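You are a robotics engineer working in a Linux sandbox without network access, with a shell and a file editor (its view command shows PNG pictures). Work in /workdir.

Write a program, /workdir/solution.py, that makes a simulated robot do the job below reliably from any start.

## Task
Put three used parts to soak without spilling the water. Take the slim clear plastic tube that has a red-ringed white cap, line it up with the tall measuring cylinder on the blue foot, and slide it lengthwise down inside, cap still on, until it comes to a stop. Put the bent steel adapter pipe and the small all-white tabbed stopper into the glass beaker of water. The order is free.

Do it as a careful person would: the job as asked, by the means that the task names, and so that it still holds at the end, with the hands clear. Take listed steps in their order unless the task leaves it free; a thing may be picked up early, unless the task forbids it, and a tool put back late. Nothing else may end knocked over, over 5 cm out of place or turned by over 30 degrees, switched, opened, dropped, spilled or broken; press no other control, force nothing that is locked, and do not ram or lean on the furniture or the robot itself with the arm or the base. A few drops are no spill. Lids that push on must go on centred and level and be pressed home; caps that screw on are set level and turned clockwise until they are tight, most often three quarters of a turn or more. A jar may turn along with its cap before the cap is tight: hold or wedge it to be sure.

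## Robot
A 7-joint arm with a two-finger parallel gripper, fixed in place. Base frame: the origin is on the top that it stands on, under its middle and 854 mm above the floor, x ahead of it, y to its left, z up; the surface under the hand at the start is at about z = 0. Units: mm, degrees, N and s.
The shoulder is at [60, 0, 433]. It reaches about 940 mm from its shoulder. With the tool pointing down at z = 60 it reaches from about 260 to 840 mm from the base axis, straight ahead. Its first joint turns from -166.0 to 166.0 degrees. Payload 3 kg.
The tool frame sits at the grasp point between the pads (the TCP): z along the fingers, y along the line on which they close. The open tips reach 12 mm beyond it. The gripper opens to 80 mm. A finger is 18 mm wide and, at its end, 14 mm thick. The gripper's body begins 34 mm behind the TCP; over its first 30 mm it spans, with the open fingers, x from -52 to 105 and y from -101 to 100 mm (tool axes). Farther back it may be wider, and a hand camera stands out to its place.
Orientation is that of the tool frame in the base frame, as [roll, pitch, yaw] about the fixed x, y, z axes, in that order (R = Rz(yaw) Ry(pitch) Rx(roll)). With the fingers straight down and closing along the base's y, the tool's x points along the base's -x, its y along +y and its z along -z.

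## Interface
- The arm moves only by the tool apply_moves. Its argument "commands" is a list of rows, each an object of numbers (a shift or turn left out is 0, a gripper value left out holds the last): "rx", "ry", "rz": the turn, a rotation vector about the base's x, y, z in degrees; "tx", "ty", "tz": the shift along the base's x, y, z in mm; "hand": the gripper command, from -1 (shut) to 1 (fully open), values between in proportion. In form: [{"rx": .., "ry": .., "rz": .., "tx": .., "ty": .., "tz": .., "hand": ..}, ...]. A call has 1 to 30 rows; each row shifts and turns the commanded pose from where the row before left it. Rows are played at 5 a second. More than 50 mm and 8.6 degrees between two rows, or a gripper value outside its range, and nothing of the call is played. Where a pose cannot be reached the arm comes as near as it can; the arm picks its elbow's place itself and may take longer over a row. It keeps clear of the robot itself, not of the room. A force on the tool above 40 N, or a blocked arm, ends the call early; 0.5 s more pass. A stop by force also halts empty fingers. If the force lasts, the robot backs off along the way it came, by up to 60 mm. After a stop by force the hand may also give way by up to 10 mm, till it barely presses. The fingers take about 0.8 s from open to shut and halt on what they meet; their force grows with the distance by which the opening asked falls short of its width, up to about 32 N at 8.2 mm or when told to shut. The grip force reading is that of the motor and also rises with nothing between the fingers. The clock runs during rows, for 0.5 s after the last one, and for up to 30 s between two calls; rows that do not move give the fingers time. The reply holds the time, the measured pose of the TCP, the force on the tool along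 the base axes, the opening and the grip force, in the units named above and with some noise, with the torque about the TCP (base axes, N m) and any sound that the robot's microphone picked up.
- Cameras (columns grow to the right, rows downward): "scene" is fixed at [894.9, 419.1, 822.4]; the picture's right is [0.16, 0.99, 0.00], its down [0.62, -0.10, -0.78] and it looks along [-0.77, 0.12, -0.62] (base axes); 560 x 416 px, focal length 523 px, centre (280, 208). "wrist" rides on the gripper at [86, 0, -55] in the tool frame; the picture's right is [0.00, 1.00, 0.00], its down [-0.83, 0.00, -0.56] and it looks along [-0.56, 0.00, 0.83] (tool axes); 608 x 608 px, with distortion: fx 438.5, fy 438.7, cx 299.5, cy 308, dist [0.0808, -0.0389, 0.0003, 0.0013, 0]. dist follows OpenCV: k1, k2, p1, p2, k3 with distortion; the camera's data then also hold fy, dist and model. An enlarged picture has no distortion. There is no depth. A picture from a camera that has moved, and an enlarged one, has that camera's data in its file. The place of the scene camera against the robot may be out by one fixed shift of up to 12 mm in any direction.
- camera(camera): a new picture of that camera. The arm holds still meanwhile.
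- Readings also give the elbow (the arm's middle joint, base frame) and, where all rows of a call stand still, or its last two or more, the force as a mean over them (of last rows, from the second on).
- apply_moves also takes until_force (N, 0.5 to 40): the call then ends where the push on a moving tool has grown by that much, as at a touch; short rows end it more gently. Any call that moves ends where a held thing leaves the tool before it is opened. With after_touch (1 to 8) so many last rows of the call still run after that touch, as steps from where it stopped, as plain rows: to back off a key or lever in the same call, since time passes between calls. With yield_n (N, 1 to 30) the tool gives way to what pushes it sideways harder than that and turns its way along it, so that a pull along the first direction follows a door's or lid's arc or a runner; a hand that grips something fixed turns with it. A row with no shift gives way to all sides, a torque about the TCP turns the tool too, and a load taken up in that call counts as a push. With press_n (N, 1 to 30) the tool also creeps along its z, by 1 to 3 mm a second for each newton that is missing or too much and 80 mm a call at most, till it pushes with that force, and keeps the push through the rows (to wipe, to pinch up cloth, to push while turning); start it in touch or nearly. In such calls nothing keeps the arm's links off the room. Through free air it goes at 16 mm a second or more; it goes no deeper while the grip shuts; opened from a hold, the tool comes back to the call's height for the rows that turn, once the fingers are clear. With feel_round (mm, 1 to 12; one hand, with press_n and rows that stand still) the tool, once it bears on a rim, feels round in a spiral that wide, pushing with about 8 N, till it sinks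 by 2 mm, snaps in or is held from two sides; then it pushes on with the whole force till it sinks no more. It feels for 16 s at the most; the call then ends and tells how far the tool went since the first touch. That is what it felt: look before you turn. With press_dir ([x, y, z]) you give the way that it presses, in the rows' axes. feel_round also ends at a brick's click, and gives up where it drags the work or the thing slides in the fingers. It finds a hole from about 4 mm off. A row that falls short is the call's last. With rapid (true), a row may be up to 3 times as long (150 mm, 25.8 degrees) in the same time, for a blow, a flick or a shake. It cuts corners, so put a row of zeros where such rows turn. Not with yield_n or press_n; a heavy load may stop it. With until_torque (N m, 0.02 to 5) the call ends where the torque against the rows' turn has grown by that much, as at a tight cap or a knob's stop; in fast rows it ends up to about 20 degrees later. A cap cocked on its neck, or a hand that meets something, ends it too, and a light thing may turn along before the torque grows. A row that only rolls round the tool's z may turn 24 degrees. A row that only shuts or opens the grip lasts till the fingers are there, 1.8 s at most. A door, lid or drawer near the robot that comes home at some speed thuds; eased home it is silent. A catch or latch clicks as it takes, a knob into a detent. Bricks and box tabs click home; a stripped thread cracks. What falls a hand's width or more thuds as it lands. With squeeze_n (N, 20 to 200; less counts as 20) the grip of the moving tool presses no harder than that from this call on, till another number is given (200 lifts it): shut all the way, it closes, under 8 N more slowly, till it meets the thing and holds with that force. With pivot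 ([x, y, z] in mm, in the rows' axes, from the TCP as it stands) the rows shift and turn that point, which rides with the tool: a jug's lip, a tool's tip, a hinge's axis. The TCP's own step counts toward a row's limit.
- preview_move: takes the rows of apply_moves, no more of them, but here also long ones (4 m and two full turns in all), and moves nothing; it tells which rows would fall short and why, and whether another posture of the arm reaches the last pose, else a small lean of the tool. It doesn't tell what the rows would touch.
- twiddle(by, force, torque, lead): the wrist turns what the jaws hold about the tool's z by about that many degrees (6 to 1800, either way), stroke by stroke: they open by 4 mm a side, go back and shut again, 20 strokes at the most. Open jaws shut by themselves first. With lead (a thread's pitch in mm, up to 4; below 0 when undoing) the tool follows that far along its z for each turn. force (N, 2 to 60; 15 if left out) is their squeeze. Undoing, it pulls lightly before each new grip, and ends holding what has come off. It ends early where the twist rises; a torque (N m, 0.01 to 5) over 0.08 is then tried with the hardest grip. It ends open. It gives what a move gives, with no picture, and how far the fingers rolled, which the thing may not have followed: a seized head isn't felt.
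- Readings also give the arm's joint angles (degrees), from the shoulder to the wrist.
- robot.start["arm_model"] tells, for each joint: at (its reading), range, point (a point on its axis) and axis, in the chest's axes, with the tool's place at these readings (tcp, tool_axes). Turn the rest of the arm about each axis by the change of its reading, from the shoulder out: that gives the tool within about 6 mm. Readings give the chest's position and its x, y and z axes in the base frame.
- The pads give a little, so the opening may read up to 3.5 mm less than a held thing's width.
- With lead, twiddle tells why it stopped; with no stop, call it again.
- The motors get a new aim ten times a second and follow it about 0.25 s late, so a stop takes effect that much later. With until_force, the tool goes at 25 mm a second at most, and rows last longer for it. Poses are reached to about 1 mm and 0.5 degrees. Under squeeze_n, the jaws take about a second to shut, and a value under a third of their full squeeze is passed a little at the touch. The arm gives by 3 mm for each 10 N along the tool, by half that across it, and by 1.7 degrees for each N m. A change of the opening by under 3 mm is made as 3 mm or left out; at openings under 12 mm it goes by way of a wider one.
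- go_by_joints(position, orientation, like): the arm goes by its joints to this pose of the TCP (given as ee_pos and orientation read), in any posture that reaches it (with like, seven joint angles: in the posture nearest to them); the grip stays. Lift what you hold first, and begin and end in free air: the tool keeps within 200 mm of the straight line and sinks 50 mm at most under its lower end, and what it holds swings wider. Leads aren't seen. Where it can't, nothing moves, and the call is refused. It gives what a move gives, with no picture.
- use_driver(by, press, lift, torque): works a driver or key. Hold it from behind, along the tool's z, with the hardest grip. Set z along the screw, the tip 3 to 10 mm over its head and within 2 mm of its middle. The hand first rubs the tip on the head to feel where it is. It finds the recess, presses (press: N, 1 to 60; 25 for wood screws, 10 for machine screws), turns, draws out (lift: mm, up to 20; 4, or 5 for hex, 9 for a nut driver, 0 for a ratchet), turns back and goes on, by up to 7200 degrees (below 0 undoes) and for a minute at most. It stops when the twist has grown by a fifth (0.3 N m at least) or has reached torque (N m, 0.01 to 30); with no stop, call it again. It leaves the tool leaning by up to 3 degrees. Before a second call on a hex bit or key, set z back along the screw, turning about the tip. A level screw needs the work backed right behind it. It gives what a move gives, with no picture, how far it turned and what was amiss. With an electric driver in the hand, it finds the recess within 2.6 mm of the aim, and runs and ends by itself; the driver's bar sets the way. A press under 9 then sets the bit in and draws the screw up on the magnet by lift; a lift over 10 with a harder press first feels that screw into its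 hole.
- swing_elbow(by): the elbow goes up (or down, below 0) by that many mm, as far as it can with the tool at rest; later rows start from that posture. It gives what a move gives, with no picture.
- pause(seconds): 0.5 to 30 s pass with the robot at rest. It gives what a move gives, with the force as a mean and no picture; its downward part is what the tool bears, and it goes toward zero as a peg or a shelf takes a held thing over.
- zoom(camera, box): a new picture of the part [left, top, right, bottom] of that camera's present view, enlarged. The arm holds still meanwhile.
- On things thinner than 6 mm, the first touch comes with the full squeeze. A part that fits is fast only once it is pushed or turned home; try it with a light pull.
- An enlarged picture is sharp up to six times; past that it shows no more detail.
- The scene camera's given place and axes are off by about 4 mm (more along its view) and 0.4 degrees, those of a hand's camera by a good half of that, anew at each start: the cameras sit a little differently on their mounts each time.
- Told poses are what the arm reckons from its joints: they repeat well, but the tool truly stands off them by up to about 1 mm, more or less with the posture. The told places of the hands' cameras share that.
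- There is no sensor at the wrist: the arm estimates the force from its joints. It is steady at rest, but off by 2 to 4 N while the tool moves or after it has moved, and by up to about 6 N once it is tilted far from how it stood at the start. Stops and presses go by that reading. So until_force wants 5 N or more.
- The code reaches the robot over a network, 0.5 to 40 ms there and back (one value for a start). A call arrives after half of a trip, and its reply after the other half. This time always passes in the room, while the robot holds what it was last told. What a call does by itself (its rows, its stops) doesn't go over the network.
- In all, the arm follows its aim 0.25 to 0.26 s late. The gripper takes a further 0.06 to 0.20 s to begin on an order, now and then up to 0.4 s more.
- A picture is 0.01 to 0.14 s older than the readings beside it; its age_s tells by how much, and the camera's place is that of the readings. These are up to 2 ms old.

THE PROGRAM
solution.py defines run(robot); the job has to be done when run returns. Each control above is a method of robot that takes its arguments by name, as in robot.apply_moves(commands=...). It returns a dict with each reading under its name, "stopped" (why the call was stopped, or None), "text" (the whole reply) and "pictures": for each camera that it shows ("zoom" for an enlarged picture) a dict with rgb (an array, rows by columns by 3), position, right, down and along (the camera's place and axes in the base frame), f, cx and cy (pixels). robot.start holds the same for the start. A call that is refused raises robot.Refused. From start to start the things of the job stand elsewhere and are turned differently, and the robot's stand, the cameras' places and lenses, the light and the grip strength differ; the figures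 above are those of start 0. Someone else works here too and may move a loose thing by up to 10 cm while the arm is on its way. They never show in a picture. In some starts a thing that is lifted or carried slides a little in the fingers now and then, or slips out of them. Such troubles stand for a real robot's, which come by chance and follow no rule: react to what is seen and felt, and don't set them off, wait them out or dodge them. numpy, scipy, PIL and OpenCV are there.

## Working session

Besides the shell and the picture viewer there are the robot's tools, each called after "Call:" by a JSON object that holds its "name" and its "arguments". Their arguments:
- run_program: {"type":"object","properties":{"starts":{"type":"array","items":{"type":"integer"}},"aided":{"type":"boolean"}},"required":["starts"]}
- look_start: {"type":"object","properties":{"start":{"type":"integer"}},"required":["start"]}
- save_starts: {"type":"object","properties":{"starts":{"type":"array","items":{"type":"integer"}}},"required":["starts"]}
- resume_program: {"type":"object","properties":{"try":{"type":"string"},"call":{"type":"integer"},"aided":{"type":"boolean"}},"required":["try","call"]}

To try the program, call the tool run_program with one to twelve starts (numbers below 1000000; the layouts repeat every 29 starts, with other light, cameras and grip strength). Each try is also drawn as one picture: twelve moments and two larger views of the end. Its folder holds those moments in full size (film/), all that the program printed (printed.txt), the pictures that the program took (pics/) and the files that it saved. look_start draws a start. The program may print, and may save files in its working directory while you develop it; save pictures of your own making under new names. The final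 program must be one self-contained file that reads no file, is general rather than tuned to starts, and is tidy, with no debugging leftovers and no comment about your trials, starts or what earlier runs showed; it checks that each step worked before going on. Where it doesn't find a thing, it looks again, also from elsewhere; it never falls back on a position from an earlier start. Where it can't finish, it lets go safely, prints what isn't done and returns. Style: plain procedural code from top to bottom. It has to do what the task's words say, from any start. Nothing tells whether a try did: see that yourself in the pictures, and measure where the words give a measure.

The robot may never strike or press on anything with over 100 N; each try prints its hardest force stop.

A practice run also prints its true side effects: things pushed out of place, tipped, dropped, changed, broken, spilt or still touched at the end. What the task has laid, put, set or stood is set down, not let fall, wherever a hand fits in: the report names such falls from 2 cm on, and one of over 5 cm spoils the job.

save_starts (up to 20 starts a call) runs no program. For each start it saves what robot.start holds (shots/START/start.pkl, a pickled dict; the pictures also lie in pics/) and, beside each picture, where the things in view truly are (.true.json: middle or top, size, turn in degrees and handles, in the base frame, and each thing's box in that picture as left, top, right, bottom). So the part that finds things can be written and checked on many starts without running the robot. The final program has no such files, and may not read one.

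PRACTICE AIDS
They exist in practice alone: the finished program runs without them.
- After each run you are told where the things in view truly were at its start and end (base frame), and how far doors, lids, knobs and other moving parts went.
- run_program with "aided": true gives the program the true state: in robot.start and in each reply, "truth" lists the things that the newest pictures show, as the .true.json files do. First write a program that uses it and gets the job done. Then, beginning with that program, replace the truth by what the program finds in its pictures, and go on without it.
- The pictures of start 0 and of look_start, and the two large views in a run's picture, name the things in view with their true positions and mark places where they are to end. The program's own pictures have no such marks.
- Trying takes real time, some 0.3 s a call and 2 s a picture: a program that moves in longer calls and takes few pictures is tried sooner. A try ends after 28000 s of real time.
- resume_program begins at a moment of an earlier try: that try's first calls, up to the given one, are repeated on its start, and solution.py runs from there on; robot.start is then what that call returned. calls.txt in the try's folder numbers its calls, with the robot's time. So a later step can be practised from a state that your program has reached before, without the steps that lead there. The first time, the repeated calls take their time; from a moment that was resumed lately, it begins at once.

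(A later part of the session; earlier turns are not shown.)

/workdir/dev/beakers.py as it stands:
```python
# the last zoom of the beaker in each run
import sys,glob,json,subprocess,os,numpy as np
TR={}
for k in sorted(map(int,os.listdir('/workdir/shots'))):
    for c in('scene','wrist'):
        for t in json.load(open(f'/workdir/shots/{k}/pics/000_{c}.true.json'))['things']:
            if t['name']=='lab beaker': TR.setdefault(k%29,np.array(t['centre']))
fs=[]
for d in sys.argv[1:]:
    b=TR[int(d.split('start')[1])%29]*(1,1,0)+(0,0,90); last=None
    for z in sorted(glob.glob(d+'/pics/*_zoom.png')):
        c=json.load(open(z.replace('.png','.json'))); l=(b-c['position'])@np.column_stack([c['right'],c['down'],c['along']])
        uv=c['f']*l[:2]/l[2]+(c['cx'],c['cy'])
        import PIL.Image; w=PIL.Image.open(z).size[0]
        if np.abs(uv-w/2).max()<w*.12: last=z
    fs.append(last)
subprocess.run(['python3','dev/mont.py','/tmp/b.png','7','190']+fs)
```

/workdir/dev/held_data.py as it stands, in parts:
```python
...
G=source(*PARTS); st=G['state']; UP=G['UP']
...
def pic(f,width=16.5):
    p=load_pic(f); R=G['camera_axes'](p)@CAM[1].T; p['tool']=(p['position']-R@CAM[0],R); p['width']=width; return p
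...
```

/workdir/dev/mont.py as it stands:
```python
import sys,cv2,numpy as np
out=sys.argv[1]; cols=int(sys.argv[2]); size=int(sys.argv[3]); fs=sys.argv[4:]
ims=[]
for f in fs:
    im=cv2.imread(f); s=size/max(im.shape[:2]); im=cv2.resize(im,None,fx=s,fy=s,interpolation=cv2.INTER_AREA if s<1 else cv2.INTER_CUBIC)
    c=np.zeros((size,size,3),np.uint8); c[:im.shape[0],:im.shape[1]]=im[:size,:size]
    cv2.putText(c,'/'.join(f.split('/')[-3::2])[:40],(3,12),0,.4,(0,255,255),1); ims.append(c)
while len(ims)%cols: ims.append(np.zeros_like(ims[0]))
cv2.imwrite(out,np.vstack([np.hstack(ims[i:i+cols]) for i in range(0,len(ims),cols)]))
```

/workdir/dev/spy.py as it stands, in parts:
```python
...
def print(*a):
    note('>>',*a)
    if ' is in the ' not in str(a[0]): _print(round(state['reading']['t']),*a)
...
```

Call:
{"name": "run_program", "arguments": {"starts": [900000,900001,900002,900003,900004,900005,900006,900007,900008,900009,900010,900011]}}

```text
start 900000: the program ran to its end; ended at 269 s after 204 calls; force stops 0; side effects: none; picture: runs/072_start900000/film.png
truly, at the start (base frame, mm): plastic reservoir tube middle [610.0, 92.0, 9.0], turned 180.0 degrees; measuring cylinder middle [571.0, 413.0, 121.0], turned 154.0 degrees; white tabbed stopper middle [444.0, 401.0, 6.0], turned -80.0 degrees; lab beaker middle [336.0, 402.0, 44.0], turned -146.0 degrees; bent steel adapter middle [302.0, 205.0, 5.0], turned 180.0 degrees; front carton flap middle [740.0, -97.0, 314.0], turned to 104.0 degrees (shut 0.0, open 180.0); back carton flap middle [740.0, -164.0, 314.0], turned to 104.0 degrees (shut 0.0, open 180.0)
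truly, at the end (base frame, mm): plastic reservoir tube middle [572.0, 412.0, 196.0], turned -149.0 degrees; measuring cylinder middle [571.0, 413.0, 121.0], turned 154.0 degrees; white tabbed stopper middle [352.0, 395.0, 33.0], turned -159.0 degrees; lab beaker middle [336.0, 402.0, 44.0], turned -146.0 degrees; bent steel adapter middle [335.0, 401.0, 42.0], turned 27.0 degrees; red-ringed cap middle [572.0, 412.0, 255.0], turned -149.0 degrees
truly, parts that move: front carton flap turns from 0 (shut) to 180 (open) degrees: 104 at the start, 104 to 104 on the way, 104 at the end; back carton flap turns from 0 (shut) to 180 (open) degrees: 104 at the start, 104 to 104 on the way, 104 at the end; valve knob turns from 0 (shut) to 180 (open) degrees: -0 at the start, -0 to -0 on the way, -0 at the end
the stopper is in the beaker
the adapter is in the beaker
the tube is in the cylinder

start 900001: the program ran to its end; ended at 352 s after 275 calls; force stops 0; side effects: none; picture: runs/072_start900001/film.png
truly, at the start (base frame, mm): plastic reservoir tube middle [331.0, 461.0, 9.0], turned -135.0 degrees; measuring cylinder middle [284.0, 759.0, 121.0], turned 131.0 degrees; white tabbed stopper middle [236.0, 726.0, 6.0], turned -30.0 degrees; lab beaker middle [118.0, 661.0, 44.0], turned -171.0 degrees; bent steel adapter middle [33.0, 324.0, 5.0], turned -135.0 degrees
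truly, at the end (base frame, mm): plastic reservoir tube middle [283.0, 756.0, 196.0], turned -120.0 degrees; measuring cylinder middle [283.0, 757.0, 121.0], turned 132.0 degrees; white tabbed stopper middle [108.0, 678.0, 33.0], turned -67.0 degrees; lab beaker middle [118.0, 661.0, 44.0], turned -171.0 degrees; bent steel adapter middle [115.0, 661.0, 41.0], turned -142.0 degrees; red-ringed cap middle [283.0, 756.0, 255.0], turned -120.0 degrees
truly, parts that move: front carton flap turns from 0 (shut) to 180 (open) degrees: 104 at the start, 104 to 104 on the way, 104 at the end; back carton flap turns from 0 (shut) to 180 (open) degrees: 104 at the start, 104 to 104 on the way, 104 at the end; valve knob turns from 0 (shut) to 180 (open) degrees: -0 at the start, -0 to -0 on the way, -0 at the end
standing the cylinder aside to get at the stopper
the stopper is in the beaker
the adapter is in the beaker
the tube is in the cylinder

start 900002: the program ran to its end; ended at 281 s after 203 calls; force stops 0; side effects: none; picture: runs/072_start900002/film.png
truly, at the start (base frame, mm): plastic reservoir tube middle [402.0, 461.0, 9.0], turned -135.0 degrees; measuring cylinder middle [136.0, 630.0, 121.0], turned -13.0 degrees; white tabbed stopper middle [57.0, 528.0, 6.0], turned -154.0 degrees; lab beaker middle [279.0, 602.0, 44.0], turned -75.0 degrees; bent steel adapter middle [104.0, 324.0, 5.0], turned -135.0 degrees
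truly, at the end (base frame, mm): plastic reservoir tube middle [137.0, 629.0, 196.0], turned -105.0 degrees; measuring cylinder middle [136.0, 630.0, 121.0], turned -13.0 degrees; white tabbed stopper middle [266.0, 593.0, 33.0], turned -18.0 degrees; lab beaker middle [279.0, 602.0, 44.0], turned -75.0 degrees; bent steel adapter middle [279.0, 601.0, 41.0], turned -62.0 degrees; red-ringed cap middle [137.0, 629.0, 255.0], turned -105.0 degrees
truly, parts that move: front carton flap turns from 0 (shut) to 180 (open) degrees: 104 at the start, 104 to 104 on the way, 104 at the end; back carton flap turns from 0 (shut) to 180 (open) degrees: 104 at the start, 104 to 104 on the way, 104 at the end; valve knob turns from 0 (shut) to 180 (open) degrees: -0 at the start, -0 to -0 on the way, -0 at the end
the stopper is in the beaker
the adapter is in the beaker
the tube is in the cylinder

start 900003: the program ran to its end; ended at 401 s after 286 calls; force stops 0; side effects: none; picture: runs/072_start900003/film.png
truly, at the start (base frame, mm): plastic reservoir tube middle [610.0, 142.0, 9.0], turned 180.0 degrees; measuring cylinder middle [715.0, 203.0, 121.0], turned -91.0 degrees; white tabbed stopper middle [793.0, 443.0, 6.0], turned -140.0 degrees; lab beaker middle [283.0, 373.0, 44.0], turned 19.0 degrees; bent steel adapter middle [302.0, 255.0, 5.0], turned 180.0 degrees
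truly, at the end (base frame, mm): plastic reservoir tube middle [715.0, 204.0, 196.0], turned 165.0 degrees; measuring cylinder middle [715.0, 203.0, 121.0], turned -91.0 degrees; lab beaker middle [284.0, 372.0, 44.0], turned 19.0 degrees; bent steel adapter middle [289.0, 373.0, 45.0], turned 110.0 degrees; red-ringed cap middle [715.0, 204.0, 255.0], turned 165.0 degrees; front carton flap middle [740.0, -47.0, 314.0], turned to 104.0 degrees (shut 0.0, open 180.0); back carton flap middle [740.0, -114.0, 314.0], turned to 104.0 degrees (shut 0.0, open 180.0); tall carton middle [740.0, -80.0, 150.0], turned 180.0 degrees
truly, parts that move: front carton flap turns from 0 (shut) to 180 (open) degrees: 104 at the start, 104 to 104 on the way, 104 at the end; back carton flap turns from 0 (shut) to 180 (open) degrees: 104 at the start, 104 to 104 on the way, 104 at the end; valve knob turns from 0 (shut) to 180 (open) degrees: -0 at the start, -0 to -0 on the way, -0 at the end
moving the stopper to where it can be taken properly
the stopper is in the beaker
the adapter is in the beaker
moving the tube to where it can be taken properly
the tube did not go home; drawing it out again
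the tube did not go home; drawing it out again
the tube is in the cylinder

start 900004: the program ran to its end; ended at 311 s after 231 calls; force stops 0; side effects: none; picture: runs/072_start900004/film.png
truly, at the start (base frame, mm): plastic reservoir tube middle [610.0, 92.0, 9.0], turned 180.0 degrees; measuring cylinder middle [628.0, 233.0, 121.0], turned 2.0 degrees; white tabbed stopper middle [411.0, 296.0, 6.0], turned -156.0 degrees; lab beaker middle [284.0, 376.0, 44.0], turned -54.0 degrees; bent steel adapter middle [302.0, 205.0, 5.0], turned 180.0 degrees; front carton flap middle [740.0, -97.0, 314.0], turned to 104.0 degrees (shut 0.0, open 180.0)
truly, at the end (base frame, mm): plastic reservoir tube middle [626.0, 230.0, 196.0], turned -180.0 degrees; measuring cylinder middle [628.0, 233.0, 121.0], turned 2.0 degrees; white tabbed stopper middle [267.0, 368.0, 33.0], turned 67.0 degrees; lab beaker middle [284.0, 376.0, 44.0], turned -54.0 degrees; bent steel adapter middle [286.0, 376.0, 42.0], turned -18.0 degrees; red-ringed cap middle [626.0, 230.0, 255.0], turned -180.0 degrees; front carton flap middle [740.0, -97.0, 314.0], turned to 104.0 degrees (shut 0.0, open 180.0); back carton flap middle [740.0, -164.0, 314.0], turned to 104.0 degrees (shut 0.0, open 180.0); tall carton middle [740.0, -130.0, 150.0], turned 180.0 degrees
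truly, parts that move: front carton flap turns from 0 (shut) to 180 (open) degrees: 104 at the start, 104 to 104 on the way, 104 at the end; back carton flap turns from 0 (shut) to 180 (open) degrees: 104 at the start, 104 to 104 on the way, 104 at the end; valve knob turns from 0 (shut) to 180 (open) degrees: -0 at the start, -0 to -0 on the way, -0 at the end
the stopper is in the beaker
the adapter is in the beaker
moving the tube to where it can be taken properly
the tube is in the cylinder

start 900005: the program ran to its end; ended at 271 s after 198 calls; force stops 0; side effects: none; picture: runs/072_start900005/film.png
truly, at the start (base frame, mm): plastic reservoir tube middle [402.0, 461.0, 9.0], turned -135.0 degrees; measuring cylinder middle [332.0, 648.0, 121.0], turned 158.0 degrees; white tabbed stopper middle [147.0, 374.0, 6.0], turned -26.0 degrees; lab beaker middle [6.0, 481.0, 44.0], turned -137.0 degrees; bent steel adapter middle [104.0, 324.0, 5.0], turned -135.0 degrees
truly, at the end (base frame, mm): plastic reservoir tube middle [333.0, 648.0, 196.0], turned -135.0 degrees; measuring cylinder middle [332.0, 648.0, 121.0], turned 158.0 degrees; white tabbed stopper middle [5.0, 463.0, 34.0], turned 135.0 degrees; lab beaker middle [6.0, 481.0, 44.0], turned -137.0 degrees; bent steel adapter middle [6.0, 477.0, 42.0], turned 2.0 degrees; red-ringed cap middle [333.0, 648.0, 255.0], turned -135.0 degrees; front carton flap middle [627.0, 420.0, 314.0], turned to 104.0 degrees (shut 0.0, open 180.0)
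truly, parts that move: front carton flap turns from 0 (shut) to 180 (open) degrees: 104 at the start, 104 to 104 on the way, 104 at the end; back carton flap turns from 0 (shut) to 180 (open) degrees: 104 at the start, 104 to 104 on the way, 104 at the end; valve knob turns from 0 (shut) to 180 (open) degrees: -0 at the start, -0 to -0 on the way, -0 at the end
the stopper is in the beaker
the adapter is in the beaker
the tube is in the cylinder

start 900006: the program ran to its end; ended at 302 s after 230 calls; force stops 0; side effects: none; picture: runs/072_start900006/film.png
truly, at the start (base frame, mm): plastic reservoir tube middle [366.0, 497.0, 9.0], turned -135.0 degrees; measuring cylinder middle [247.0, 758.0, 121.0], turned 155.0 degrees; white tabbed stopper middle [88.0, 589.0, 6.0], turned -3.0 degrees; lab beaker middle [206.0, 483.0, 44.0], turned 37.0 degrees; bent steel adapter middle [68.0, 359.0, 5.0], turned -135.0 degrees; front carton flap middle [592.0, 455.0, 314.0], turned to 104.0 degrees (shut 0.0, open 180.0); back carton flap middle [639.0, 408.0, 314.0], turned to 104.0 degrees (shut 0.0, open 180.0); tall carton middle [615.0, 431.0, 150.0], turned -135.0 degrees
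truly, at the end (base frame, mm): plastic reservoir tube middle [249.0, 756.0, 196.0], turned -107.0 degrees; measuring cylinder middle [248.0, 758.0, 121.0], turned 155.0 degrees; lab beaker middle [206.0, 483.0, 44.0], turned 37.0 degrees; bent steel adapter middle [207.0, 485.0, 42.0], turned 54.0 degrees; red-ringed cap middle [249.0, 756.0, 255.0], turned -107.0 degrees
truly, parts that move: front carton flap turns from 0 (shut) to 180 (open) degrees: 104 at the start, 104 to 104 on the way, 104 at the end; back carton flap turns from 0 (shut) to 180 (open) degrees: 104 at the start, 104 to 104 on the way, 104 at the end; valve knob turns from 0 (shut) to 180 (open) degrees: -0 at the start, -0 to -0 on the way, -0 at the end
the stopper is in the beaker
the adapter is in the beaker
moving the tube to where it can be taken properly
the tube is in the cylinder

start 900007: the program ran to its end; ended at 298 s after 215 calls; force stops 0; side effects: none; picture: runs/072_start900007/film.png
truly, at the start (base frame, mm): plastic reservoir tube middle [331.0, 461.0, 9.0], turned -135.0 degrees; measuring cylinder middle [319.0, 717.0, 121.0], turned -135.0 degrees; white tabbed stopper middle [113.0, 557.0, 6.0], turned -68.0 degrees; lab beaker middle [16.0, 519.0, 44.0], turned -28.0 degrees; bent steel adapter middle [33.0, 324.0, 5.0], turned -135.0 degrees; front carton flap middle [556.0, 420.0, 314.0], turned to 104.0 degrees (shut 0.0, open 180.0)
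truly, at the end (base frame, mm): plastic reservoir tube middle [321.0, 715.0, 196.0], turned -91.0 degrees; measuring cylinder middle [319.0, 717.0, 121.0], turned -135.0 degrees; lab beaker middle [16.0, 519.0, 44.0], turned -29.0 degrees; bent steel adapter middle [18.0, 517.0, 42.0], turned 8.0 degrees; red-ringed cap middle [321.0, 715.0, 255.0], turned -91.0 degrees; front carton flap middle [556.0, 420.0, 314.0], turned to 104.0 degrees (shut 0.0, open 180.0)
truly, parts that move: front carton flap turns from 0 (shut) to 180 (open) degrees: 104 at the start, 104 to 104 on the way, 104 at the end; back carton flap turns from 0 (shut) to 180 (open) degrees: 104 at the start, 104 to 104 on the way, 104 at the end; valve knob turns from 0 (shut) to 180 (open) degrees: -0 at the start, -0 to -0 on the way, -0 at the end
the stopper is in the beaker
the adapter is in the beaker
the tube did not go home; drawing it out again
the tube did not go home; drawing it out again
the tube is in the cylinder

start 900008: the program ran to its end; ended at 263 s after 204 calls; force stops 0; side effects: none; picture: runs/072_start900008/film.png
truly, at the start (base frame, mm): plastic reservoir tube middle [366.0, 497.0, 9.0], turned -135.0 degrees; measuring cylinder middle [368.0, 817.0, 121.0], turned -5.0 degrees; white tabbed stopper middle [239.0, 822.0, 6.0], turned 138.0 degrees; lab beaker middle [-6.0, 533.0, 44.0], turned 3.0 degrees; bent steel adapter middle [68.0, 359.0, 5.0], turned -135.0 degrees; front carton flap middle [591.0, 455.0, 314.0], turned to 104.0 degrees (shut 0.0, open 180.0); back carton flap middle [639.0, 408.0, 314.0], turned to 104.0 degrees (shut 0.0, open 180.0)
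truly, at the end (base frame, mm): plastic reservoir tube middle [367.0, 818.0, 196.0], turned -135.0 degrees; measuring cylinder middle [368.0, 818.0, 121.0], turned -5.0 degrees; lab beaker middle [-6.0, 533.0, 44.0], turned 2.0 degrees; red-ringed cap middle [367.0, 818.0, 255.0], turned -135.0 degrees; front carton flap middle [591.0, 455.0, 314.0], turned to 104.0 degrees (shut 0.0, open 180.0)
truly, parts that move: front carton flap turns from 0 (shut) to 180 (open) degrees: 104 at the start, 104 to 104 on the way, 104 at the end; back carton flap turns from 0 (shut) to 180 (open) degrees: 104 at the start, 104 to 104 on the way, 104 at the end; valve knob turns from 0 (shut) to 180 (open) degrees: -0 at the start, -0 to -0 on the way, -0 at the end
the stopper is in the beaker
the adapter is in the beaker
the tube is in the cylinder

start 900009: the program ran to its end; ended at 303 s after 212 calls; force stops 0; side effects: none; picture: runs/072_start900009/film.png
truly, at the start (base frame, mm): plastic reservoir tube middle [331.0, 461.0, 9.0], turned -135.0 degrees; measuring cylinder middle [393.0, 774.0, 121.0], turned -173.0 degrees; white tabbed stopper middle [384.0, 569.0, 6.0], turned 37.0 degrees; lab beaker middle [-1.0, 568.0, 44.0], turned -7.0 degrees; bent steel adapter middle [33.0, 324.0, 5.0], turned -135.0 degrees
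truly, at the end (base frame, mm): plastic reservoir tube middle [394.0, 774.0, 196.0], turned -120.0 degrees; measuring cylinder middle [393.0, 774.0, 121.0], turned -173.0 degrees; lab beaker middle [0.0, 568.0, 44.0], turned -7.0 degrees; red-ringed cap middle [394.0, 774.0, 255.0], turned -120.0 degrees; front carton flap middle [556.0, 420.0, 314.0], turned to 104.0 degrees (shut 0.0, open 180.0)
truly, parts that move: front carton flap turns from 0 (shut) to 180 (open) degrees: 104 at the start, 104 to 104 on the way, 104 at the end; back carton flap turns from 0 (shut) to 180 (open) degrees: 104 at the start, 104 to 104 on the way, 104 at the end; valve knob turns from 0 (shut) to 180 (open) degrees: -0 at the start, -0 to -0 on the way, -0 at the end
the stopper is in the beaker
the adapter is in the beaker
the tube is in the cylinder

start 900010: the program ran to its end; ended at 336 s after 247 calls; force stops 0; side effects: none; picture: runs/072_start900010/film.png
truly, at the start (base frame, mm): plastic reservoir tube middle [610.0, 92.0, 9.0], turned 180.0 degrees; measuring cylinder middle [709.0, 347.0, 121.0], turned -91.0 degrees; white tabbed stopper middle [370.0, 280.0, 6.0], turned -64.0 degrees; lab beaker middle [285.0, 387.0, 44.0], turned -87.0 degrees; bent steel adapter middle [302.0, 205.0, 5.0], turned 180.0 degrees
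truly, at the end (base frame, mm): plastic reservoir tube middle [709.0, 346.0, 196.0], turned -135.0 degrees; measuring cylinder middle [709.0, 347.0, 121.0], turned -91.0 degrees; white tabbed stopper middle [294.0, 368.0, 33.0], turned 94.0 degrees; lab beaker middle [285.0, 386.0, 44.0], turned -87.0 degrees; bent steel adapter middle [287.0, 382.0, 42.0], turned 24.0 degrees; red-ringed cap middle [709.0, 346.0, 255.0], turned -135.0 degrees
truly, parts that move: front carton flap turns from 0 (shut) to 180 (open) degrees: 104 at the start, 104 to 104 on the way, 104 at the end; back carton flap turns from 0 (shut) to 180 (open) degrees: 104 at the start, 104 to 104 on the way, 104 at the end; valve knob turns from 0 (shut) to 180 (open) degrees: -0 at the start, -0 to -0 on the way, -0 at the end
the stopper is in the beaker
the adapter is in the beaker
the tube has shifted too far in the fingers
the tube is in the cylinder

start 900011: the program ran to its end; ended at 289 s after 215 calls; force stops 0; side effects: none; picture: runs/072_start900011/film.png
truly, at the start (base frame, mm): plastic reservoir tube middle [366.0, 497.0, 9.0], turned -135.0 degrees; measuring cylinder middle [368.0, 832.0, 121.0], turned 16.0 degrees; white tabbed stopper middle [337.0, 689.0, 6.0], turned -134.0 degrees; lab beaker middle [179.0, 481.0, 44.0], turned -125.0 degrees; bent steel adapter middle [68.0, 359.0, 5.0], turned -135.0 degrees; back carton flap middle [639.0, 408.0, 314.0], turned to 104.0 degrees (shut 0.0, open 180.0); front carton flap middle [591.0, 455.0, 314.0], turned to 104.0 degrees (shut 0.0, open 180.0); black flask cap middle [449.0, 221.0, 36.0], turned -126.0 degrees; tall carton middle [615.0, 431.0, 150.0], turned -135.0 degrees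; grey flask cap middle [451.0, 160.0, 26.0], turned -123.0 degrees; wide glass flask middle [390.0, 264.0, 31.0], turned -126.0 degrees; grey flask cap middle [501.0, 242.0, 26.0], turned -130.0 degrees; grey flask cap middle [406.0, 136.0, 26.0], turned -128.0 degrees; narrow glass flask middle [379.0, 207.0, 21.0], turned -123.0 degrees
truly, at the end (base frame, mm): plastic reservoir tube middle [366.0, 831.0, 196.0], turned -165.0 degrees; measuring cylinder middle [368.0, 832.0, 121.0], turned 16.0 degrees; white tabbed stopper middle [194.0, 470.0, 33.0], turned -42.0 degrees; lab beaker middle [178.0, 480.0, 44.0], turned -124.0 degrees; bent steel adapter middle [176.0, 481.0, 42.0], turned 66.0 degrees; red-ringed cap middle [366.0, 831.0, 255.0], turned -165.0 degrees; front carton flap middle [591.0, 455.0, 314.0], turned to 104.0 degrees (shut 0.0, open 180.0)
truly, parts that move: back carton flap turns from 0 (shut) to 180 (open) degrees: 104 at the start, 104 to 104 on the way, 104 at the end; front carton flap turns from 0 (shut) to 180 (open) degrees: 104 at the start, 104 to 104 on the way, 104 at the end; valve knob turns from 0 (shut) to 180 (open) degrees: -0 at the start, -0 to -0 on the way, -0 at the end
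the stopper is in the beaker
the adapter is in the beaker
the tube did not go home; drawing it out again
the tube did not go home; drawing it out again
the tube is in the cylinder
```

```bash
cd /workdir && cp solution.py old/solution_0900.py; python3 dev/beakers.py runs/071_start261 runs/072_start90000{3,6,7,8,9}; d=runs/072_start900010/pics; python3 dev/mont.py /tmp/m.png 6 250 $(ls $d/*wrist.png | tail -12); python3 - <<'E'
import cv2,numpy as np
a,b=cv2.imread('/tmp/m.png'),cv2.imread('/tmp/b.png'); w=max(a.shape[1],b.shape[1])
cv2.imwrite('/tmp/m.png',np.vstack([np.pad(x,((0,0),(0,w-x.shape[1]),(0,0))) for x in (a,b)]))
E
```

```text
(no output)
```

View /tmp/m.png

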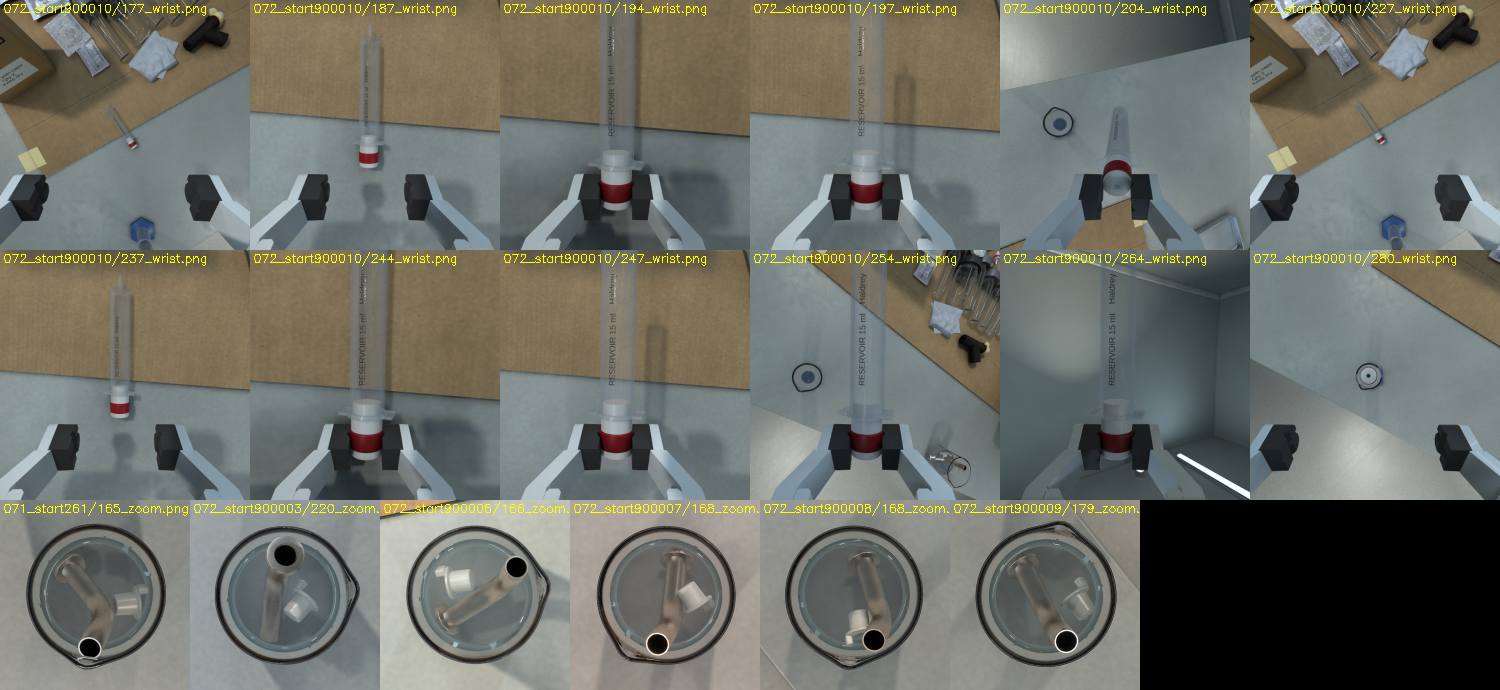

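Call:
{"name": "run_program", "arguments": {"starts": [900012,900013,900014,900015,900016,900017,900018,900019,900020,900021,900022,900023]}}

```text
start 900012: the program ran to its end; ended at 338 s after 240 calls; force stops 0; side effects: none; picture: runs/073_start900012/film.png
truly, at the start (base frame, mm): plastic reservoir tube middle [331.0, 461.0, 9.0], turned -135.0 degrees; measuring cylinder middle [397.0, 738.0, 121.0], turned -82.0 degrees; white tabbed stopper middle [217.0, 523.0, 6.0], turned -85.0 degrees; lab beaker middle [66.0, 441.0, 44.0], turned -31.0 degrees; bent steel adapter middle [33.0, 324.0, 5.0], turned -135.0 degrees; front carton flap middle [556.0, 420.0, 314.0], turned to 104.0 degrees (shut 0.0, open 180.0); back carton flap middle [603.0, 372.0, 314.0], turned to 104.0 degrees (shut 0.0, open 180.0)
truly, at the end (base frame, mm): plastic reservoir tube middle [398.0, 737.0, 196.0], turned -120.0 degrees; measuring cylinder middle [397.0, 738.0, 121.0], turned -82.0 degrees; white tabbed stopper middle [76.0, 422.0, 35.0], turned -5.0 degrees; lab beaker middle [66.0, 441.0, 44.0], turned -31.0 degrees; red-ringed cap middle [398.0, 737.0, 255.0], turned -120.0 degrees; front carton flap middle [556.0, 420.0, 314.0], turned to 104.0 degrees (shut 0.0, open 180.0); back carton flap middle [603.0, 372.0, 314.0], turned to 104.0 degrees (shut 0.0, open 180.0)
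truly, parts that move: front carton flap turns from 0 (shut) to 180 (open) degrees: 104 at the start, 104 to 104 on the way, 104 at the end; back carton flap turns from 0 (shut) to 180 (open) degrees: 104 at the start, 104 to 104 on the way, 104 at the end; valve knob turns from 0 (shut) to 180 (open) degrees: -0 at the start, -0 to -0 on the way, -0 at the end
the stopper is in the beaker
moving the adapter to where it can be taken properly
the adapter is in the beaker
the tube did not go home; drawing it out again
the tube did not go home; drawing it out again
the tube is in the cylinder

start 900013: the program ran to its end; ended at 259 s after 203 calls; force stops 0; side effects: none; picture: runs/073_start900013/film.png
truly, at the start (base frame, mm): plastic reservoir tube middle [402.0, 461.0, 9.0], turned -135.0 degrees; measuring cylinder middle [430.0, 766.0, 121.0], turned -131.0 degrees; white tabbed stopper middle [22.0, 488.0, 6.0], turned 98.0 degrees; lab beaker middle [287.0, 652.0, 44.0], turned -40.0 degrees; bent steel adapter middle [104.0, 324.0, 5.0], turned -135.0 degrees; front carton flap middle [627.0, 420.0, 314.0], turned to 104.0 degrees (shut 0.0, open 180.0); back carton flap middle [674.0, 373.0, 314.0], turned to 104.0 degrees (shut 0.0, open 180.0)
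truly, at the end (base frame, mm): plastic reservoir tube middle [430.0, 766.0, 196.0], turned -135.0 degrees; measuring cylinder middle [430.0, 766.0, 121.0], turned -131.0 degrees; white tabbed stopper middle [269.0, 652.0, 33.0], turned -18.0 degrees; lab beaker middle [287.0, 652.0, 44.0], turned -40.0 degrees; bent steel adapter middle [290.0, 650.0, 42.0], turned -63.0 degrees; red-ringed cap middle [430.0, 766.0, 255.0], turned -135.0 degrees
truly, parts that move: front carton flap turns from 0 (shut) to 180 (open) degrees: 104 at the start, 104 to 104 on the way, 104 at the end; back carton flap turns from 0 (shut) to 180 (open) degrees: 104 at the start, 104 to 104 on the way, 104 at the end; valve knob turns from 0 (shut) to 180 (open) degrees: -0 at the start, -0 to -0 on the way, -0 at the end
the stopper is in the beaker
the adapter is in the beaker
the tube is in the cylinder

start 900014: the program ran to its end; ended at 275 s after 208 calls; force stops 0; side effects: none; picture: runs/073_start900014/film.png
truly, at the start (base frame, mm): plastic reservoir tube middle [366.0, 497.0, 9.0], turned -135.0 degrees; measuring cylinder middle [251.0, 788.0, 121.0], turned -81.0 degrees; white tabbed stopper middle [8.0, 518.0, 6.0], turned 88.0 degrees; lab beaker middle [143.0, 557.0, 44.0], turned -31.0 degrees; bent steel adapter middle [68.0, 359.0, 5.0], turned -135.0 degrees
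truly, at the end (base frame, mm): plastic reservoir tube middle [250.0, 789.0, 196.0], turned 150.0 degrees; measuring cylinder middle [251.0, 788.0, 121.0], turned -81.0 degrees; lab beaker middle [143.0, 557.0, 44.0], turned -31.0 degrees; bent steel adapter middle [143.0, 555.0, 41.0], turned -41.0 degrees; red-ringed cap middle [250.0, 789.0, 255.0], turned 150.0 degrees
truly, parts that move: front carton flap turns from 0 (shut) to 180 (open) degrees: 104 at the start, 104 to 104 on the way, 104 at the end; back carton flap turns from 0 (shut) to 180 (open) degrees: 104 at the start, 104 to 104 on the way, 104 at the end; valve knob turns from 0 (shut) to 180 (open) degrees: -0 at the start, -0 to -0 on the way, -0 at the end
the stopper is in the beaker
the adapter is in the beaker
the tube is in the cylinder

start 900015: the program ran to its end; ended at 278 s after 214 calls; force stops 0; side effects: none; picture: runs/073_start900015/film.png
truly, at the start (base frame, mm): plastic reservoir tube middle [366.0, 497.0, 9.0], turned -135.0 degrees; measuring cylinder middle [296.0, 803.0, 121.0], turned 74.0 degrees; white tabbed stopper middle [6.0, 603.0, 6.0], turned 8.0 degrees; lab beaker middle [233.0, 591.0, 44.0], turned 155.0 degrees; bent steel adapter middle [68.0, 359.0, 5.0], turned -135.0 degrees; front carton flap middle [591.0, 455.0, 314.0], turned to 104.0 degrees (shut 0.0, open 180.0); back carton flap middle [639.0, 408.0, 314.0], turned to 104.0 degrees (shut 0.0, open 180.0)
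truly, at the end (base frame, mm): plastic reservoir tube middle [295.0, 804.0, 196.0], turned -120.0 degrees; measuring cylinder middle [296.0, 803.0, 121.0], turned 74.0 degrees; lab beaker middle [233.0, 591.0, 44.0], turned 155.0 degrees; bent steel adapter middle [231.0, 586.0, 42.0], turned -164.0 degrees; red-ringed cap middle [295.0, 804.0, 255.0], turned -120.0 degrees
truly, parts that move: front carton flap turns from 0 (shut) to 180 (open) degrees: 104 at the start, 104 to 104 on the way, 104 at the end; back carton flap turns from 0 (shut) to 180 (open) degrees: 104 at the start, 104 to 104 on the way, 104 at the end; valve knob turns from 0 (shut) to 180 (open) degrees: -0 at the start, -0 to -0 on the way, -0 at the end
the stopper is in the beaker
the adapter is in the beaker
the tube is in the cylinder

start 900016: the program ran to its end; ended at 273 s after 201 calls; force stops 0; side effects: none; picture: runs/073_start900016/film.png
truly, at the start (base frame, mm): plastic reservoir tube middle [331.0, 461.0, 9.0], turned -135.0 degrees; measuring cylinder middle [293.0, 780.0, 121.0], turned -40.0 degrees; white tabbed stopper middle [191.0, 443.0, 6.0], turned 18.0 degrees; lab beaker middle [156.0, 706.0, 44.0], turned 73.0 degrees; bent steel adapter middle [33.0, 324.0, 5.0], turned -135.0 degrees
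truly, at the end (base frame, mm): plastic reservoir tube middle [295.0, 781.0, 196.0], turned -105.0 degrees; measuring cylinder middle [293.0, 780.0, 121.0], turned -40.0 degrees; white tabbed stopper middle [136.0, 710.0, 33.0], turned -15.0 degrees; lab beaker middle [156.0, 706.0, 44.0], turned 72.0 degrees; bent steel adapter middle [156.0, 707.0, 42.0], turned -72.0 degrees; red-ringed cap middle [295.0, 781.0, 255.0], turned -105.0 degrees
truly, parts that move: front carton flap turns from 0 (shut) to 180 (open) degrees: 104 at the start, 104 to 104 on the way, 104 at the end; back carton flap turns from 0 (shut) to 180 (open) degrees: 104 at the start, 104 to 104 on the way, 104 at the end; valve knob turns from 0 (shut) to 180 (open) degrees: -0 at the start, -0 to -0 on the way, -0 at the end
the stopper is in the beaker
the adapter is in the beaker
the tube is in the cylinder

start 900017: the program ran to its end; ended at 267 s after 203 calls; force stops 0; side effects: none; picture: runs/073_start900017/film.png
truly, at the start (base frame, mm): plastic reservoir tube middle [331.0, 532.0, 9.0], turned -135.0 degrees; measuring cylinder middle [370.0, 688.0, 121.0], turned -56.0 degrees; white tabbed stopper middle [208.0, 721.0, 6.0], turned -150.0 degrees; lab beaker middle [27.0, 678.0, 44.0], turned 113.0 degrees; bent steel adapter middle [33.0, 394.0, 5.0], turned -135.0 degrees
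truly, at the end (base frame, mm): plastic reservoir tube middle [371.0, 689.0, 196.0], turned -135.0 degrees; measuring cylinder middle [370.0, 688.0, 121.0], turned -56.0 degrees; lab beaker middle [27.0, 678.0, 44.0], turned 113.0 degrees; red-ringed cap middle [371.0, 689.0, 255.0], turned -135.0 degrees; front carton flap middle [556.0, 490.0, 314.0], turned to 104.0 degrees (shut 0.0, open 180.0); back carton flap middle [603.0, 443.0, 314.0], turned to 104.0 degrees (shut 0.0, open 180.0); tall carton middle [580.0, 467.0, 150.0], turned -135.0 degrees
truly, parts that move: front carton flap turns from 0 (shut) to 180 (open) degrees: 104 at the start, 104 to 104 on the way, 104 at the end; back carton flap turns from 0 (shut) to 180 (open) degrees: 104 at the start, 104 to 104 on the way, 104 at the end; valve knob turns from 0 (shut) to 180 (open) degrees: -0 at the start, -0 to -0 on the way, -0 at the end
the stopper is in the beaker
the adapter is in the beaker
the tube is in the cylinder

start 900018: the program ran to its end; ended at 275 s after 205 calls; force stops 0; side effects: none; picture: runs/073_start900018/film.png
truly, at the start (base frame, mm): plastic reservoir tube middle [366.0, 497.0, 9.0], turned -135.0 degrees; measuring cylinder middle [279.0, 838.0, 121.0], turned 180.0 degrees; white tabbed stopper middle [257.0, 458.0, 6.0], turned 32.0 degrees; lab beaker middle [228.0, 707.0, 44.0], turned 42.0 degrees; bent steel adapter middle [68.0, 359.0, 5.0], turned -135.0 degrees; front carton flap middle [591.0, 455.0, 314.0], turned to 104.0 degrees (shut 0.0, open 180.0); back carton flap middle [639.0, 408.0, 314.0], turned to 104.0 degrees (shut 0.0, open 180.0)
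truly, at the end (base frame, mm): plastic reservoir tube middle [279.0, 838.0, 196.0], turned -165.0 degrees; measuring cylinder middle [279.0, 838.0, 121.0], turned 180.0 degrees; white tabbed stopper middle [216.0, 704.0, 33.0], turned -59.0 degrees; lab beaker middle [228.0, 707.0, 44.0], turned 42.0 degrees; bent steel adapter middle [233.0, 707.0, 42.0], turned -88.0 degrees; red-ringed cap middle [279.0, 838.0, 255.0], turned -165.0 degrees
truly, parts that move: front carton flap turns from 0 (shut) to 180 (open) degrees: 104 at the start, 104 to 104 on the way, 104 at the end; back carton flap turns from 0 (shut) to 180 (open) degrees: 104 at the start, 104 to 104 on the way, 104 at the end; valve knob turns from 0 (shut) to 180 (open) degrees: -0 at the start, -0 to -0 on the way, -0 at the end
the stopper is in the beaker
the adapter is in the beaker
the tube is in the cylinder

start 900019: the program ran to its end; ended at 270 s after 204 calls; force stops 0; side effects: none; picture: runs/073_start900019/film.png
truly, at the start (base frame, mm): plastic reservoir tube middle [560.0, 92.0, 9.0], turned 180.0 degrees; measuring cylinder middle [663.0, 220.0, 121.0], turned 67.0 degrees; white tabbed stopper middle [368.0, 341.0, 6.0], turned 22.0 degrees; lab beaker middle [263.0, 400.0, 44.0], turned 33.0 degrees; bent steel adapter middle [252.0, 205.0, 5.0], turned 180.0 degrees; front carton flap middle [690.0, -97.0, 314.0], turned to 104.0 degrees (shut 0.0, open 180.0); back carton flap middle [690.0, -163.0, 314.0], turned to 104.0 degrees (shut 0.0, open 180.0); tall carton middle [690.0, -130.0, 150.0], turned 180.0 degrees
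truly, at the end (base frame, mm): plastic reservoir tube middle [665.0, 219.0, 196.0], turned 180.0 degrees; measuring cylinder middle [663.0, 220.0, 121.0], turned 67.0 degrees; white tabbed stopper middle [276.0, 391.0, 33.0], turned 73.0 degrees; lab beaker middle [262.0, 400.0, 44.0], turned 32.0 degrees; bent steel adapter middle [262.0, 402.0, 41.0], turned 33.0 degrees; red-ringed cap middle [665.0, 219.0, 255.0], turned 180.0 degrees; front carton flap middle [690.0, -97.0, 314.0], turned to 104.0 degrees (shut 0.0, open 180.0); back carton flap middle [690.0, -163.0, 314.0], turned to 104.0 degrees (shut 0.0, open 180.0); tall carton middle [690.0, -130.0, 150.0], turned 180.0 degrees
truly, parts that move: front carton flap turns from 0 (shut) to 180 (open) degrees: 104 at the start, 104 to 104 on the way, 104 at the end; back carton flap turns from 0 (shut) to 180 (open) degrees: 104 at the start, 104 to 104 on the way, 104 at the end; valve knob turns from 0 (shut) to 180 (open) degrees: -0 at the start, -0 to -0 on the way, -0 at the end
the stopper is in the beaker
the adapter is in the beaker
the tube is in the cylinder

start 900020: the program ran to its end; ended at 314 s after 227 calls; force stops 0; side effects: none; picture: runs/073_start900020/film.png
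truly, at the start (base frame, mm): plastic reservoir tube middle [560.0, 142.0, 9.0], turned 180.0 degrees; measuring cylinder middle [466.0, 214.0, 121.0], turned -95.0 degrees; white tabbed stopper middle [651.0, 455.0, 6.0], turned 73.0 degrees; lab beaker middle [275.0, 414.0, 44.0], turned 23.0 degrees; bent steel adapter middle [252.0, 255.0, 5.0], turned 180.0 degrees
truly, at the end (base frame, mm): plastic reservoir tube middle [466.0, 213.0, 196.0], turned -27.0 degrees; measuring cylinder middle [466.0, 214.0, 121.0], turned -95.0 degrees; lab beaker middle [274.0, 414.0, 44.0], turned 23.0 degrees; bent steel adapter middle [273.0, 418.0, 41.0], turned 41.0 degrees; red-ringed cap middle [466.0, 213.0, 255.0], turned -27.0 degrees; front carton flap middle [690.0, -47.0, 314.0], turned to 104.0 degrees (shut 0.0, open 180.0); small zip bag middle [399.0, 59.0, 6.0]
truly, parts that move: front carton flap turns from 0 (shut) to 180 (open) degrees: 104 at the start, 104 to 104 on the way, 104 at the end; back carton flap turns from 0 (shut) to 180 (open) degrees: 104 at the start, 104 to 104 on the way, 104 at the end; valve knob turns from 0 (shut) to 180 (open) degrees: -0 at the start, -0 to -0 on the way, -0 at the end
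the stopper is in the beaker
the adapter is in the beaker
moving the tube to where it can be taken properly
the tube is in the cylinder

start 900021: the program ran to its end; ended at 401 s after 297 calls; force stops 0; side effects: none; picture: runs/073_start900021/film.png
truly, at the start (base frame, mm): plastic reservoir tube middle [366.0, 497.0, 9.0], turned -135.0 degrees; measuring cylinder middle [252.0, 596.0, 121.0], turned 42.0 degrees; white tabbed stopper middle [345.0, 791.0, 6.0], turned 64.0 degrees; lab beaker middle [113.0, 511.0, 44.0], turned 164.0 degrees; bent steel adapter middle [68.0, 359.0, 5.0], turned -135.0 degrees
truly, at the end (base frame, mm): plastic reservoir tube middle [252.0, 595.0, 196.0], turned -105.0 degrees; measuring cylinder middle [253.0, 596.0, 121.0], turned 41.0 degrees; white tabbed stopper middle [130.0, 522.0, 33.0], turned -163.0 degrees; lab beaker middle [113.0, 511.0, 44.0], turned 163.0 degrees; bent steel adapter middle [112.0, 507.0, 44.0], turned 171.0 degrees; red-ringed cap middle [252.0, 595.0, 255.0], turned -105.0 degrees; front carton flap middle [592.0, 455.0, 314.0], turned to 104.0 degrees (shut 0.0, open 180.0)
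truly, parts that move: front carton flap turns from 0 (shut) to 180 (open) degrees: 104 at the start, 104 to 104 on the way, 104 at the end; back carton flap turns from 0 (shut) to 180 (open) degrees: 104 at the start, 104 to 104 on the way, 104 at the end; valve knob turns from 0 (shut) to 180 (open) degrees: -0 at the start, -0 to -0 on the way, -0 at the end
standing the cylinder aside to get at the stopper
found the cylinder at another place
the stopper is in the beaker
the adapter has slid by 21 mm in the fingers
the adapter has slid by 12 mm in the fingers
the adapter is in the beaker
the tube is in the cylinder

start 900022: the program ran to its end; ended at 287 s after 205 calls; force stops 0; side effects: none; picture: runs/073_start900022/film.png
truly, at the start (base frame, mm): plastic reservoir tube middle [331.0, 532.0, 9.0], turned -135.0 degrees; measuring cylinder middle [176.0, 605.0, 121.0], turned 56.0 degrees; white tabbed stopper middle [377.0, 655.0, 6.0], turned -166.0 degrees; lab beaker middle [36.0, 693.0, 44.0], turned 39.0 degrees; bent steel adapter middle [33.0, 394.0, 5.0], turned -135.0 degrees; front carton flap middle [556.0, 490.0, 314.0], turned to 104.0 degrees (shut 0.0, open 180.0); back carton flap middle [603.0, 443.0, 314.0], turned to 104.0 degrees (shut 0.0, open 180.0)
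truly, at the end (base frame, mm): plastic reservoir tube middle [176.0, 606.0, 196.0], turned -105.0 degrees; measuring cylinder middle [176.0, 605.0, 121.0], turned 56.0 degrees; white tabbed stopper middle [31.0, 712.0, 33.0], turned 155.0 degrees; lab beaker middle [36.0, 693.0, 44.0], turned 39.0 degrees; bent steel adapter middle [37.0, 693.0, 42.0], turned -136.0 degrees; red-ringed cap middle [176.0, 606.0, 255.0], turned -105.0 degrees; front carton flap middle [556.0, 490.0, 314.0], turned to 104.0 degrees (shut 0.0, open 180.0)
truly, parts that move: front carton flap turns from 0 (shut) to 180 (open) degrees: 104 at the start, 104 to 104 on the way, 104 at the end; back carton flap turns from 0 (shut) to 180 (open) degrees: 104 at the start, 104 to 104 on the way, 104 at the end; valve knob turns from 0 (shut) to 180 (open) degrees: -0 at the start, -0 to -0 on the way, -0 at the end
the stopper is in the beaker
the adapter is in the beaker
the tube is in the cylinder

start 900023: the program ran to its end; ended at 351 s after 256 calls; force stops 0; side effects: none; picture: runs/073_start900023/film.png
truly, at the start (base frame, mm): plastic reservoir tube middle [610.0, 92.0, 9.0], turned 180.0 degrees; measuring cylinder middle [496.0, 279.0, 121.0], turned -40.0 degrees; white tabbed stopper middle [416.0, 357.0, 6.0], turned -73.0 degrees; lab beaker middle [333.0, 416.0, 44.0], turned 72.0 degrees; bent steel adapter middle [302.0, 205.0, 5.0], turned 180.0 degrees
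truly, at the end (base frame, mm): plastic reservoir tube middle [497.0, 280.0, 196.0], turned -108.0 degrees; measuring cylinder middle [496.0, 279.0, 121.0], turned -40.0 degrees; white tabbed stopper middle [332.0, 400.0, 33.0], turned 136.0 degrees; lab beaker middle [333.0, 416.0, 44.0], turned 72.0 degrees; bent steel adapter middle [332.0, 421.0, 42.0], turned 40.0 degrees; red-ringed cap middle [497.0, 280.0, 255.0], turned -108.0 degrees
truly, parts that move: front carton flap turns from 0 (shut) to 180 (open) degrees: 104 at the start, 104 to 104 on the way, 104 at the end; back carton flap turns from 0 (shut) to 180 (open) degrees: 104 at the start, 104 to 104 on the way, 104 at the end; valve knob turns from 0 (shut) to 180 (open) degrees: -0 at the start, -0 to -0 on the way, -0 at the end
the stopper is in the beaker
the adapter is in the beaker
moving the tube to where it can be taken properly
the tube slipped out of the fingers
the tube is in the cylinder
```

```bash
cd /workdir && python3 dev/beakers.py runs/073_start9000{12,14,15,17,20,21}; d=runs/073_start900021/pics; e=runs/073_start900023/pics; python3 dev/mont.py /tmp/m.png 7 210 $(ls $d/*.png | grep -v 000_ | sed -n 13,26p) $(ls $e/*wrist.png | tail -11 | head -7); python3 - <<'E'
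import cv2,numpy as np
a,b=cv2.imread('/tmp/m.png'),cv2.imread('/tmp/b.png'); w=max(a.shape[1],b.shape[1])
cv2.imwrite('/tmp/m.png',np.vstack([np.pad(x,((0,0),(0,w-x.shape[1]),(0,0))) for x in (a,b)]))
E
cmp solution.py old/solution_0900.py; grep -n "open(\|pickle\|truth\|start [0-9]\|trial\b" solution.py | head
```

```text
940:    def trial(tilt, drop):
948:    best = trial(0, 0)
952:            best = max([trial(best[1] + tilt, best[2] + drop) for tilt, drop in changes], key=lambda tried: tried[0])
```

View /tmp/m.png

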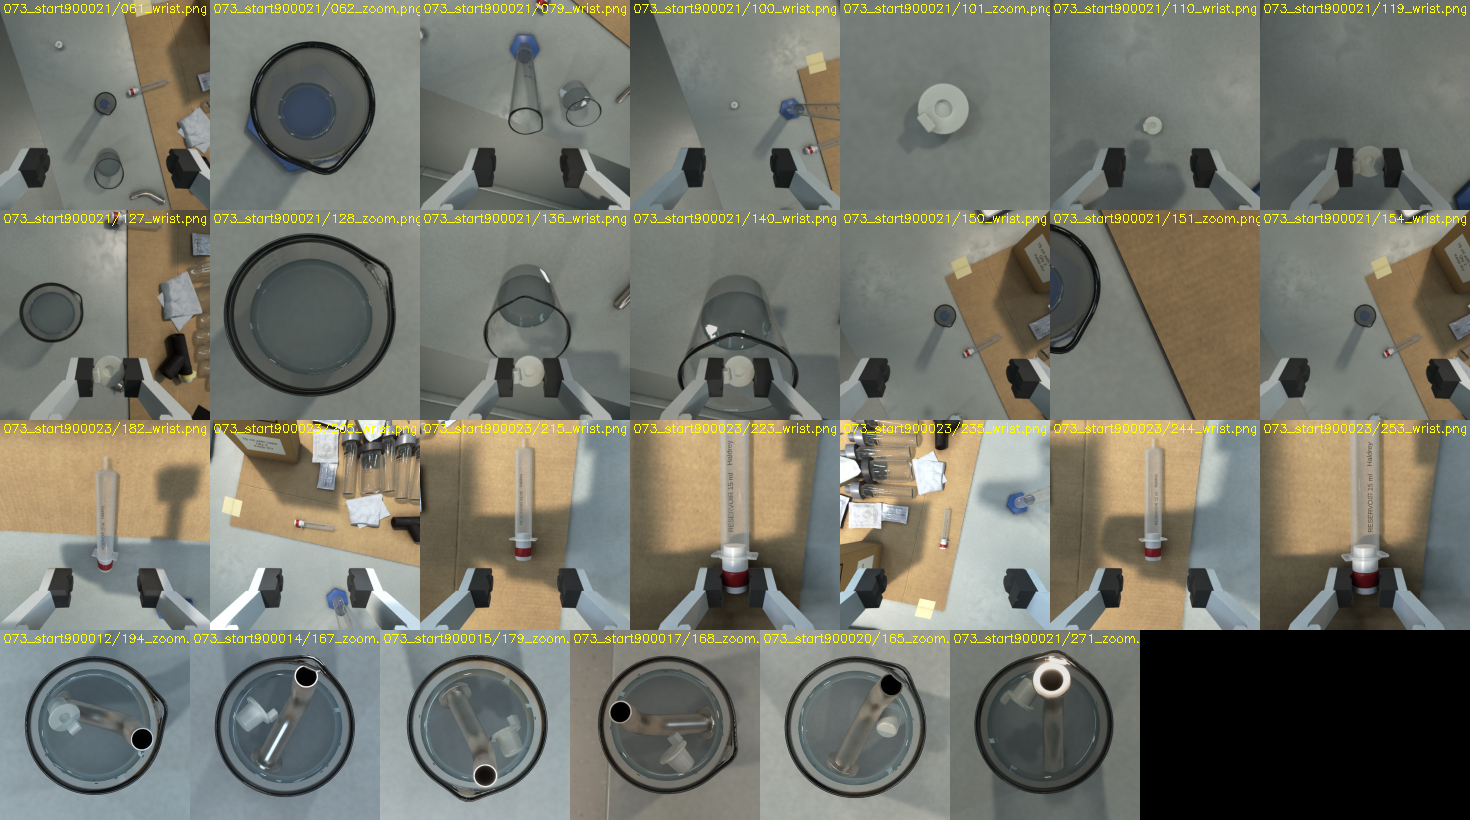

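```bash
cd /workdir && cat > /tmp/t.py <<'E'
import sys; sys.path.insert(0,'/workdir/dev')
from held_data import *
d='/workdir/runs/073_start900021/pics/'
for n in ('061','079','100','110','150','154'):
    p=pic(d+n+'_wrist.png',80); c=np.array([350.,620,0])
    out=[G['candidates'](k,[p],c,200,2.0)[0] for k in('cylinder','foot')]
    aim=p['position']+p['along']*(245-p['position'][2])/p['along'][2]
    print(n,'aim',aim.round(),[(o['at'][:2],round(o['score'],2)) for o in out])
E
python3 /tmp/t.py; python3 dev/mont.py /tmp/m.png 4 380 runs/073_start900021/film/*0[2-5]*.png 2>/dev/null; ls runs/073_start900021/film
```

```text
061 aim [249. 593. 245.] [(array([254., 592.]), 0.05), (array([244., 576.]), 0.11)]
079 aim [268. 588. 245.] [(array([252., 592.]), 0.33), (array([252., 590.]), 0.74)]
100 aim [342. 787. 245.] [(array([374., 718.]), 0.06), (array([406., 632.]), 0.79)]
110 aim [365. 812. 245.] [(array([350., 420.]), 0.0), (array([350., 420.]), 0.0)]
150 aim [405. 634. 245.] [(array([550., 620.]), 0.06), (array([390., 620.]), 0.07)]
154 aim [405. 634. 245.] [(array([550., 620.]), 0.06), (array([390., 620.]), 0.07)]
00_0s.png
01_17s.png
02_61s.png
03_84s.png
04_103s.png
05_131s.png
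06_157s.png
07_196s.png
08_230s.png
09_274s.png
10_340s.png
11_401s.png
```

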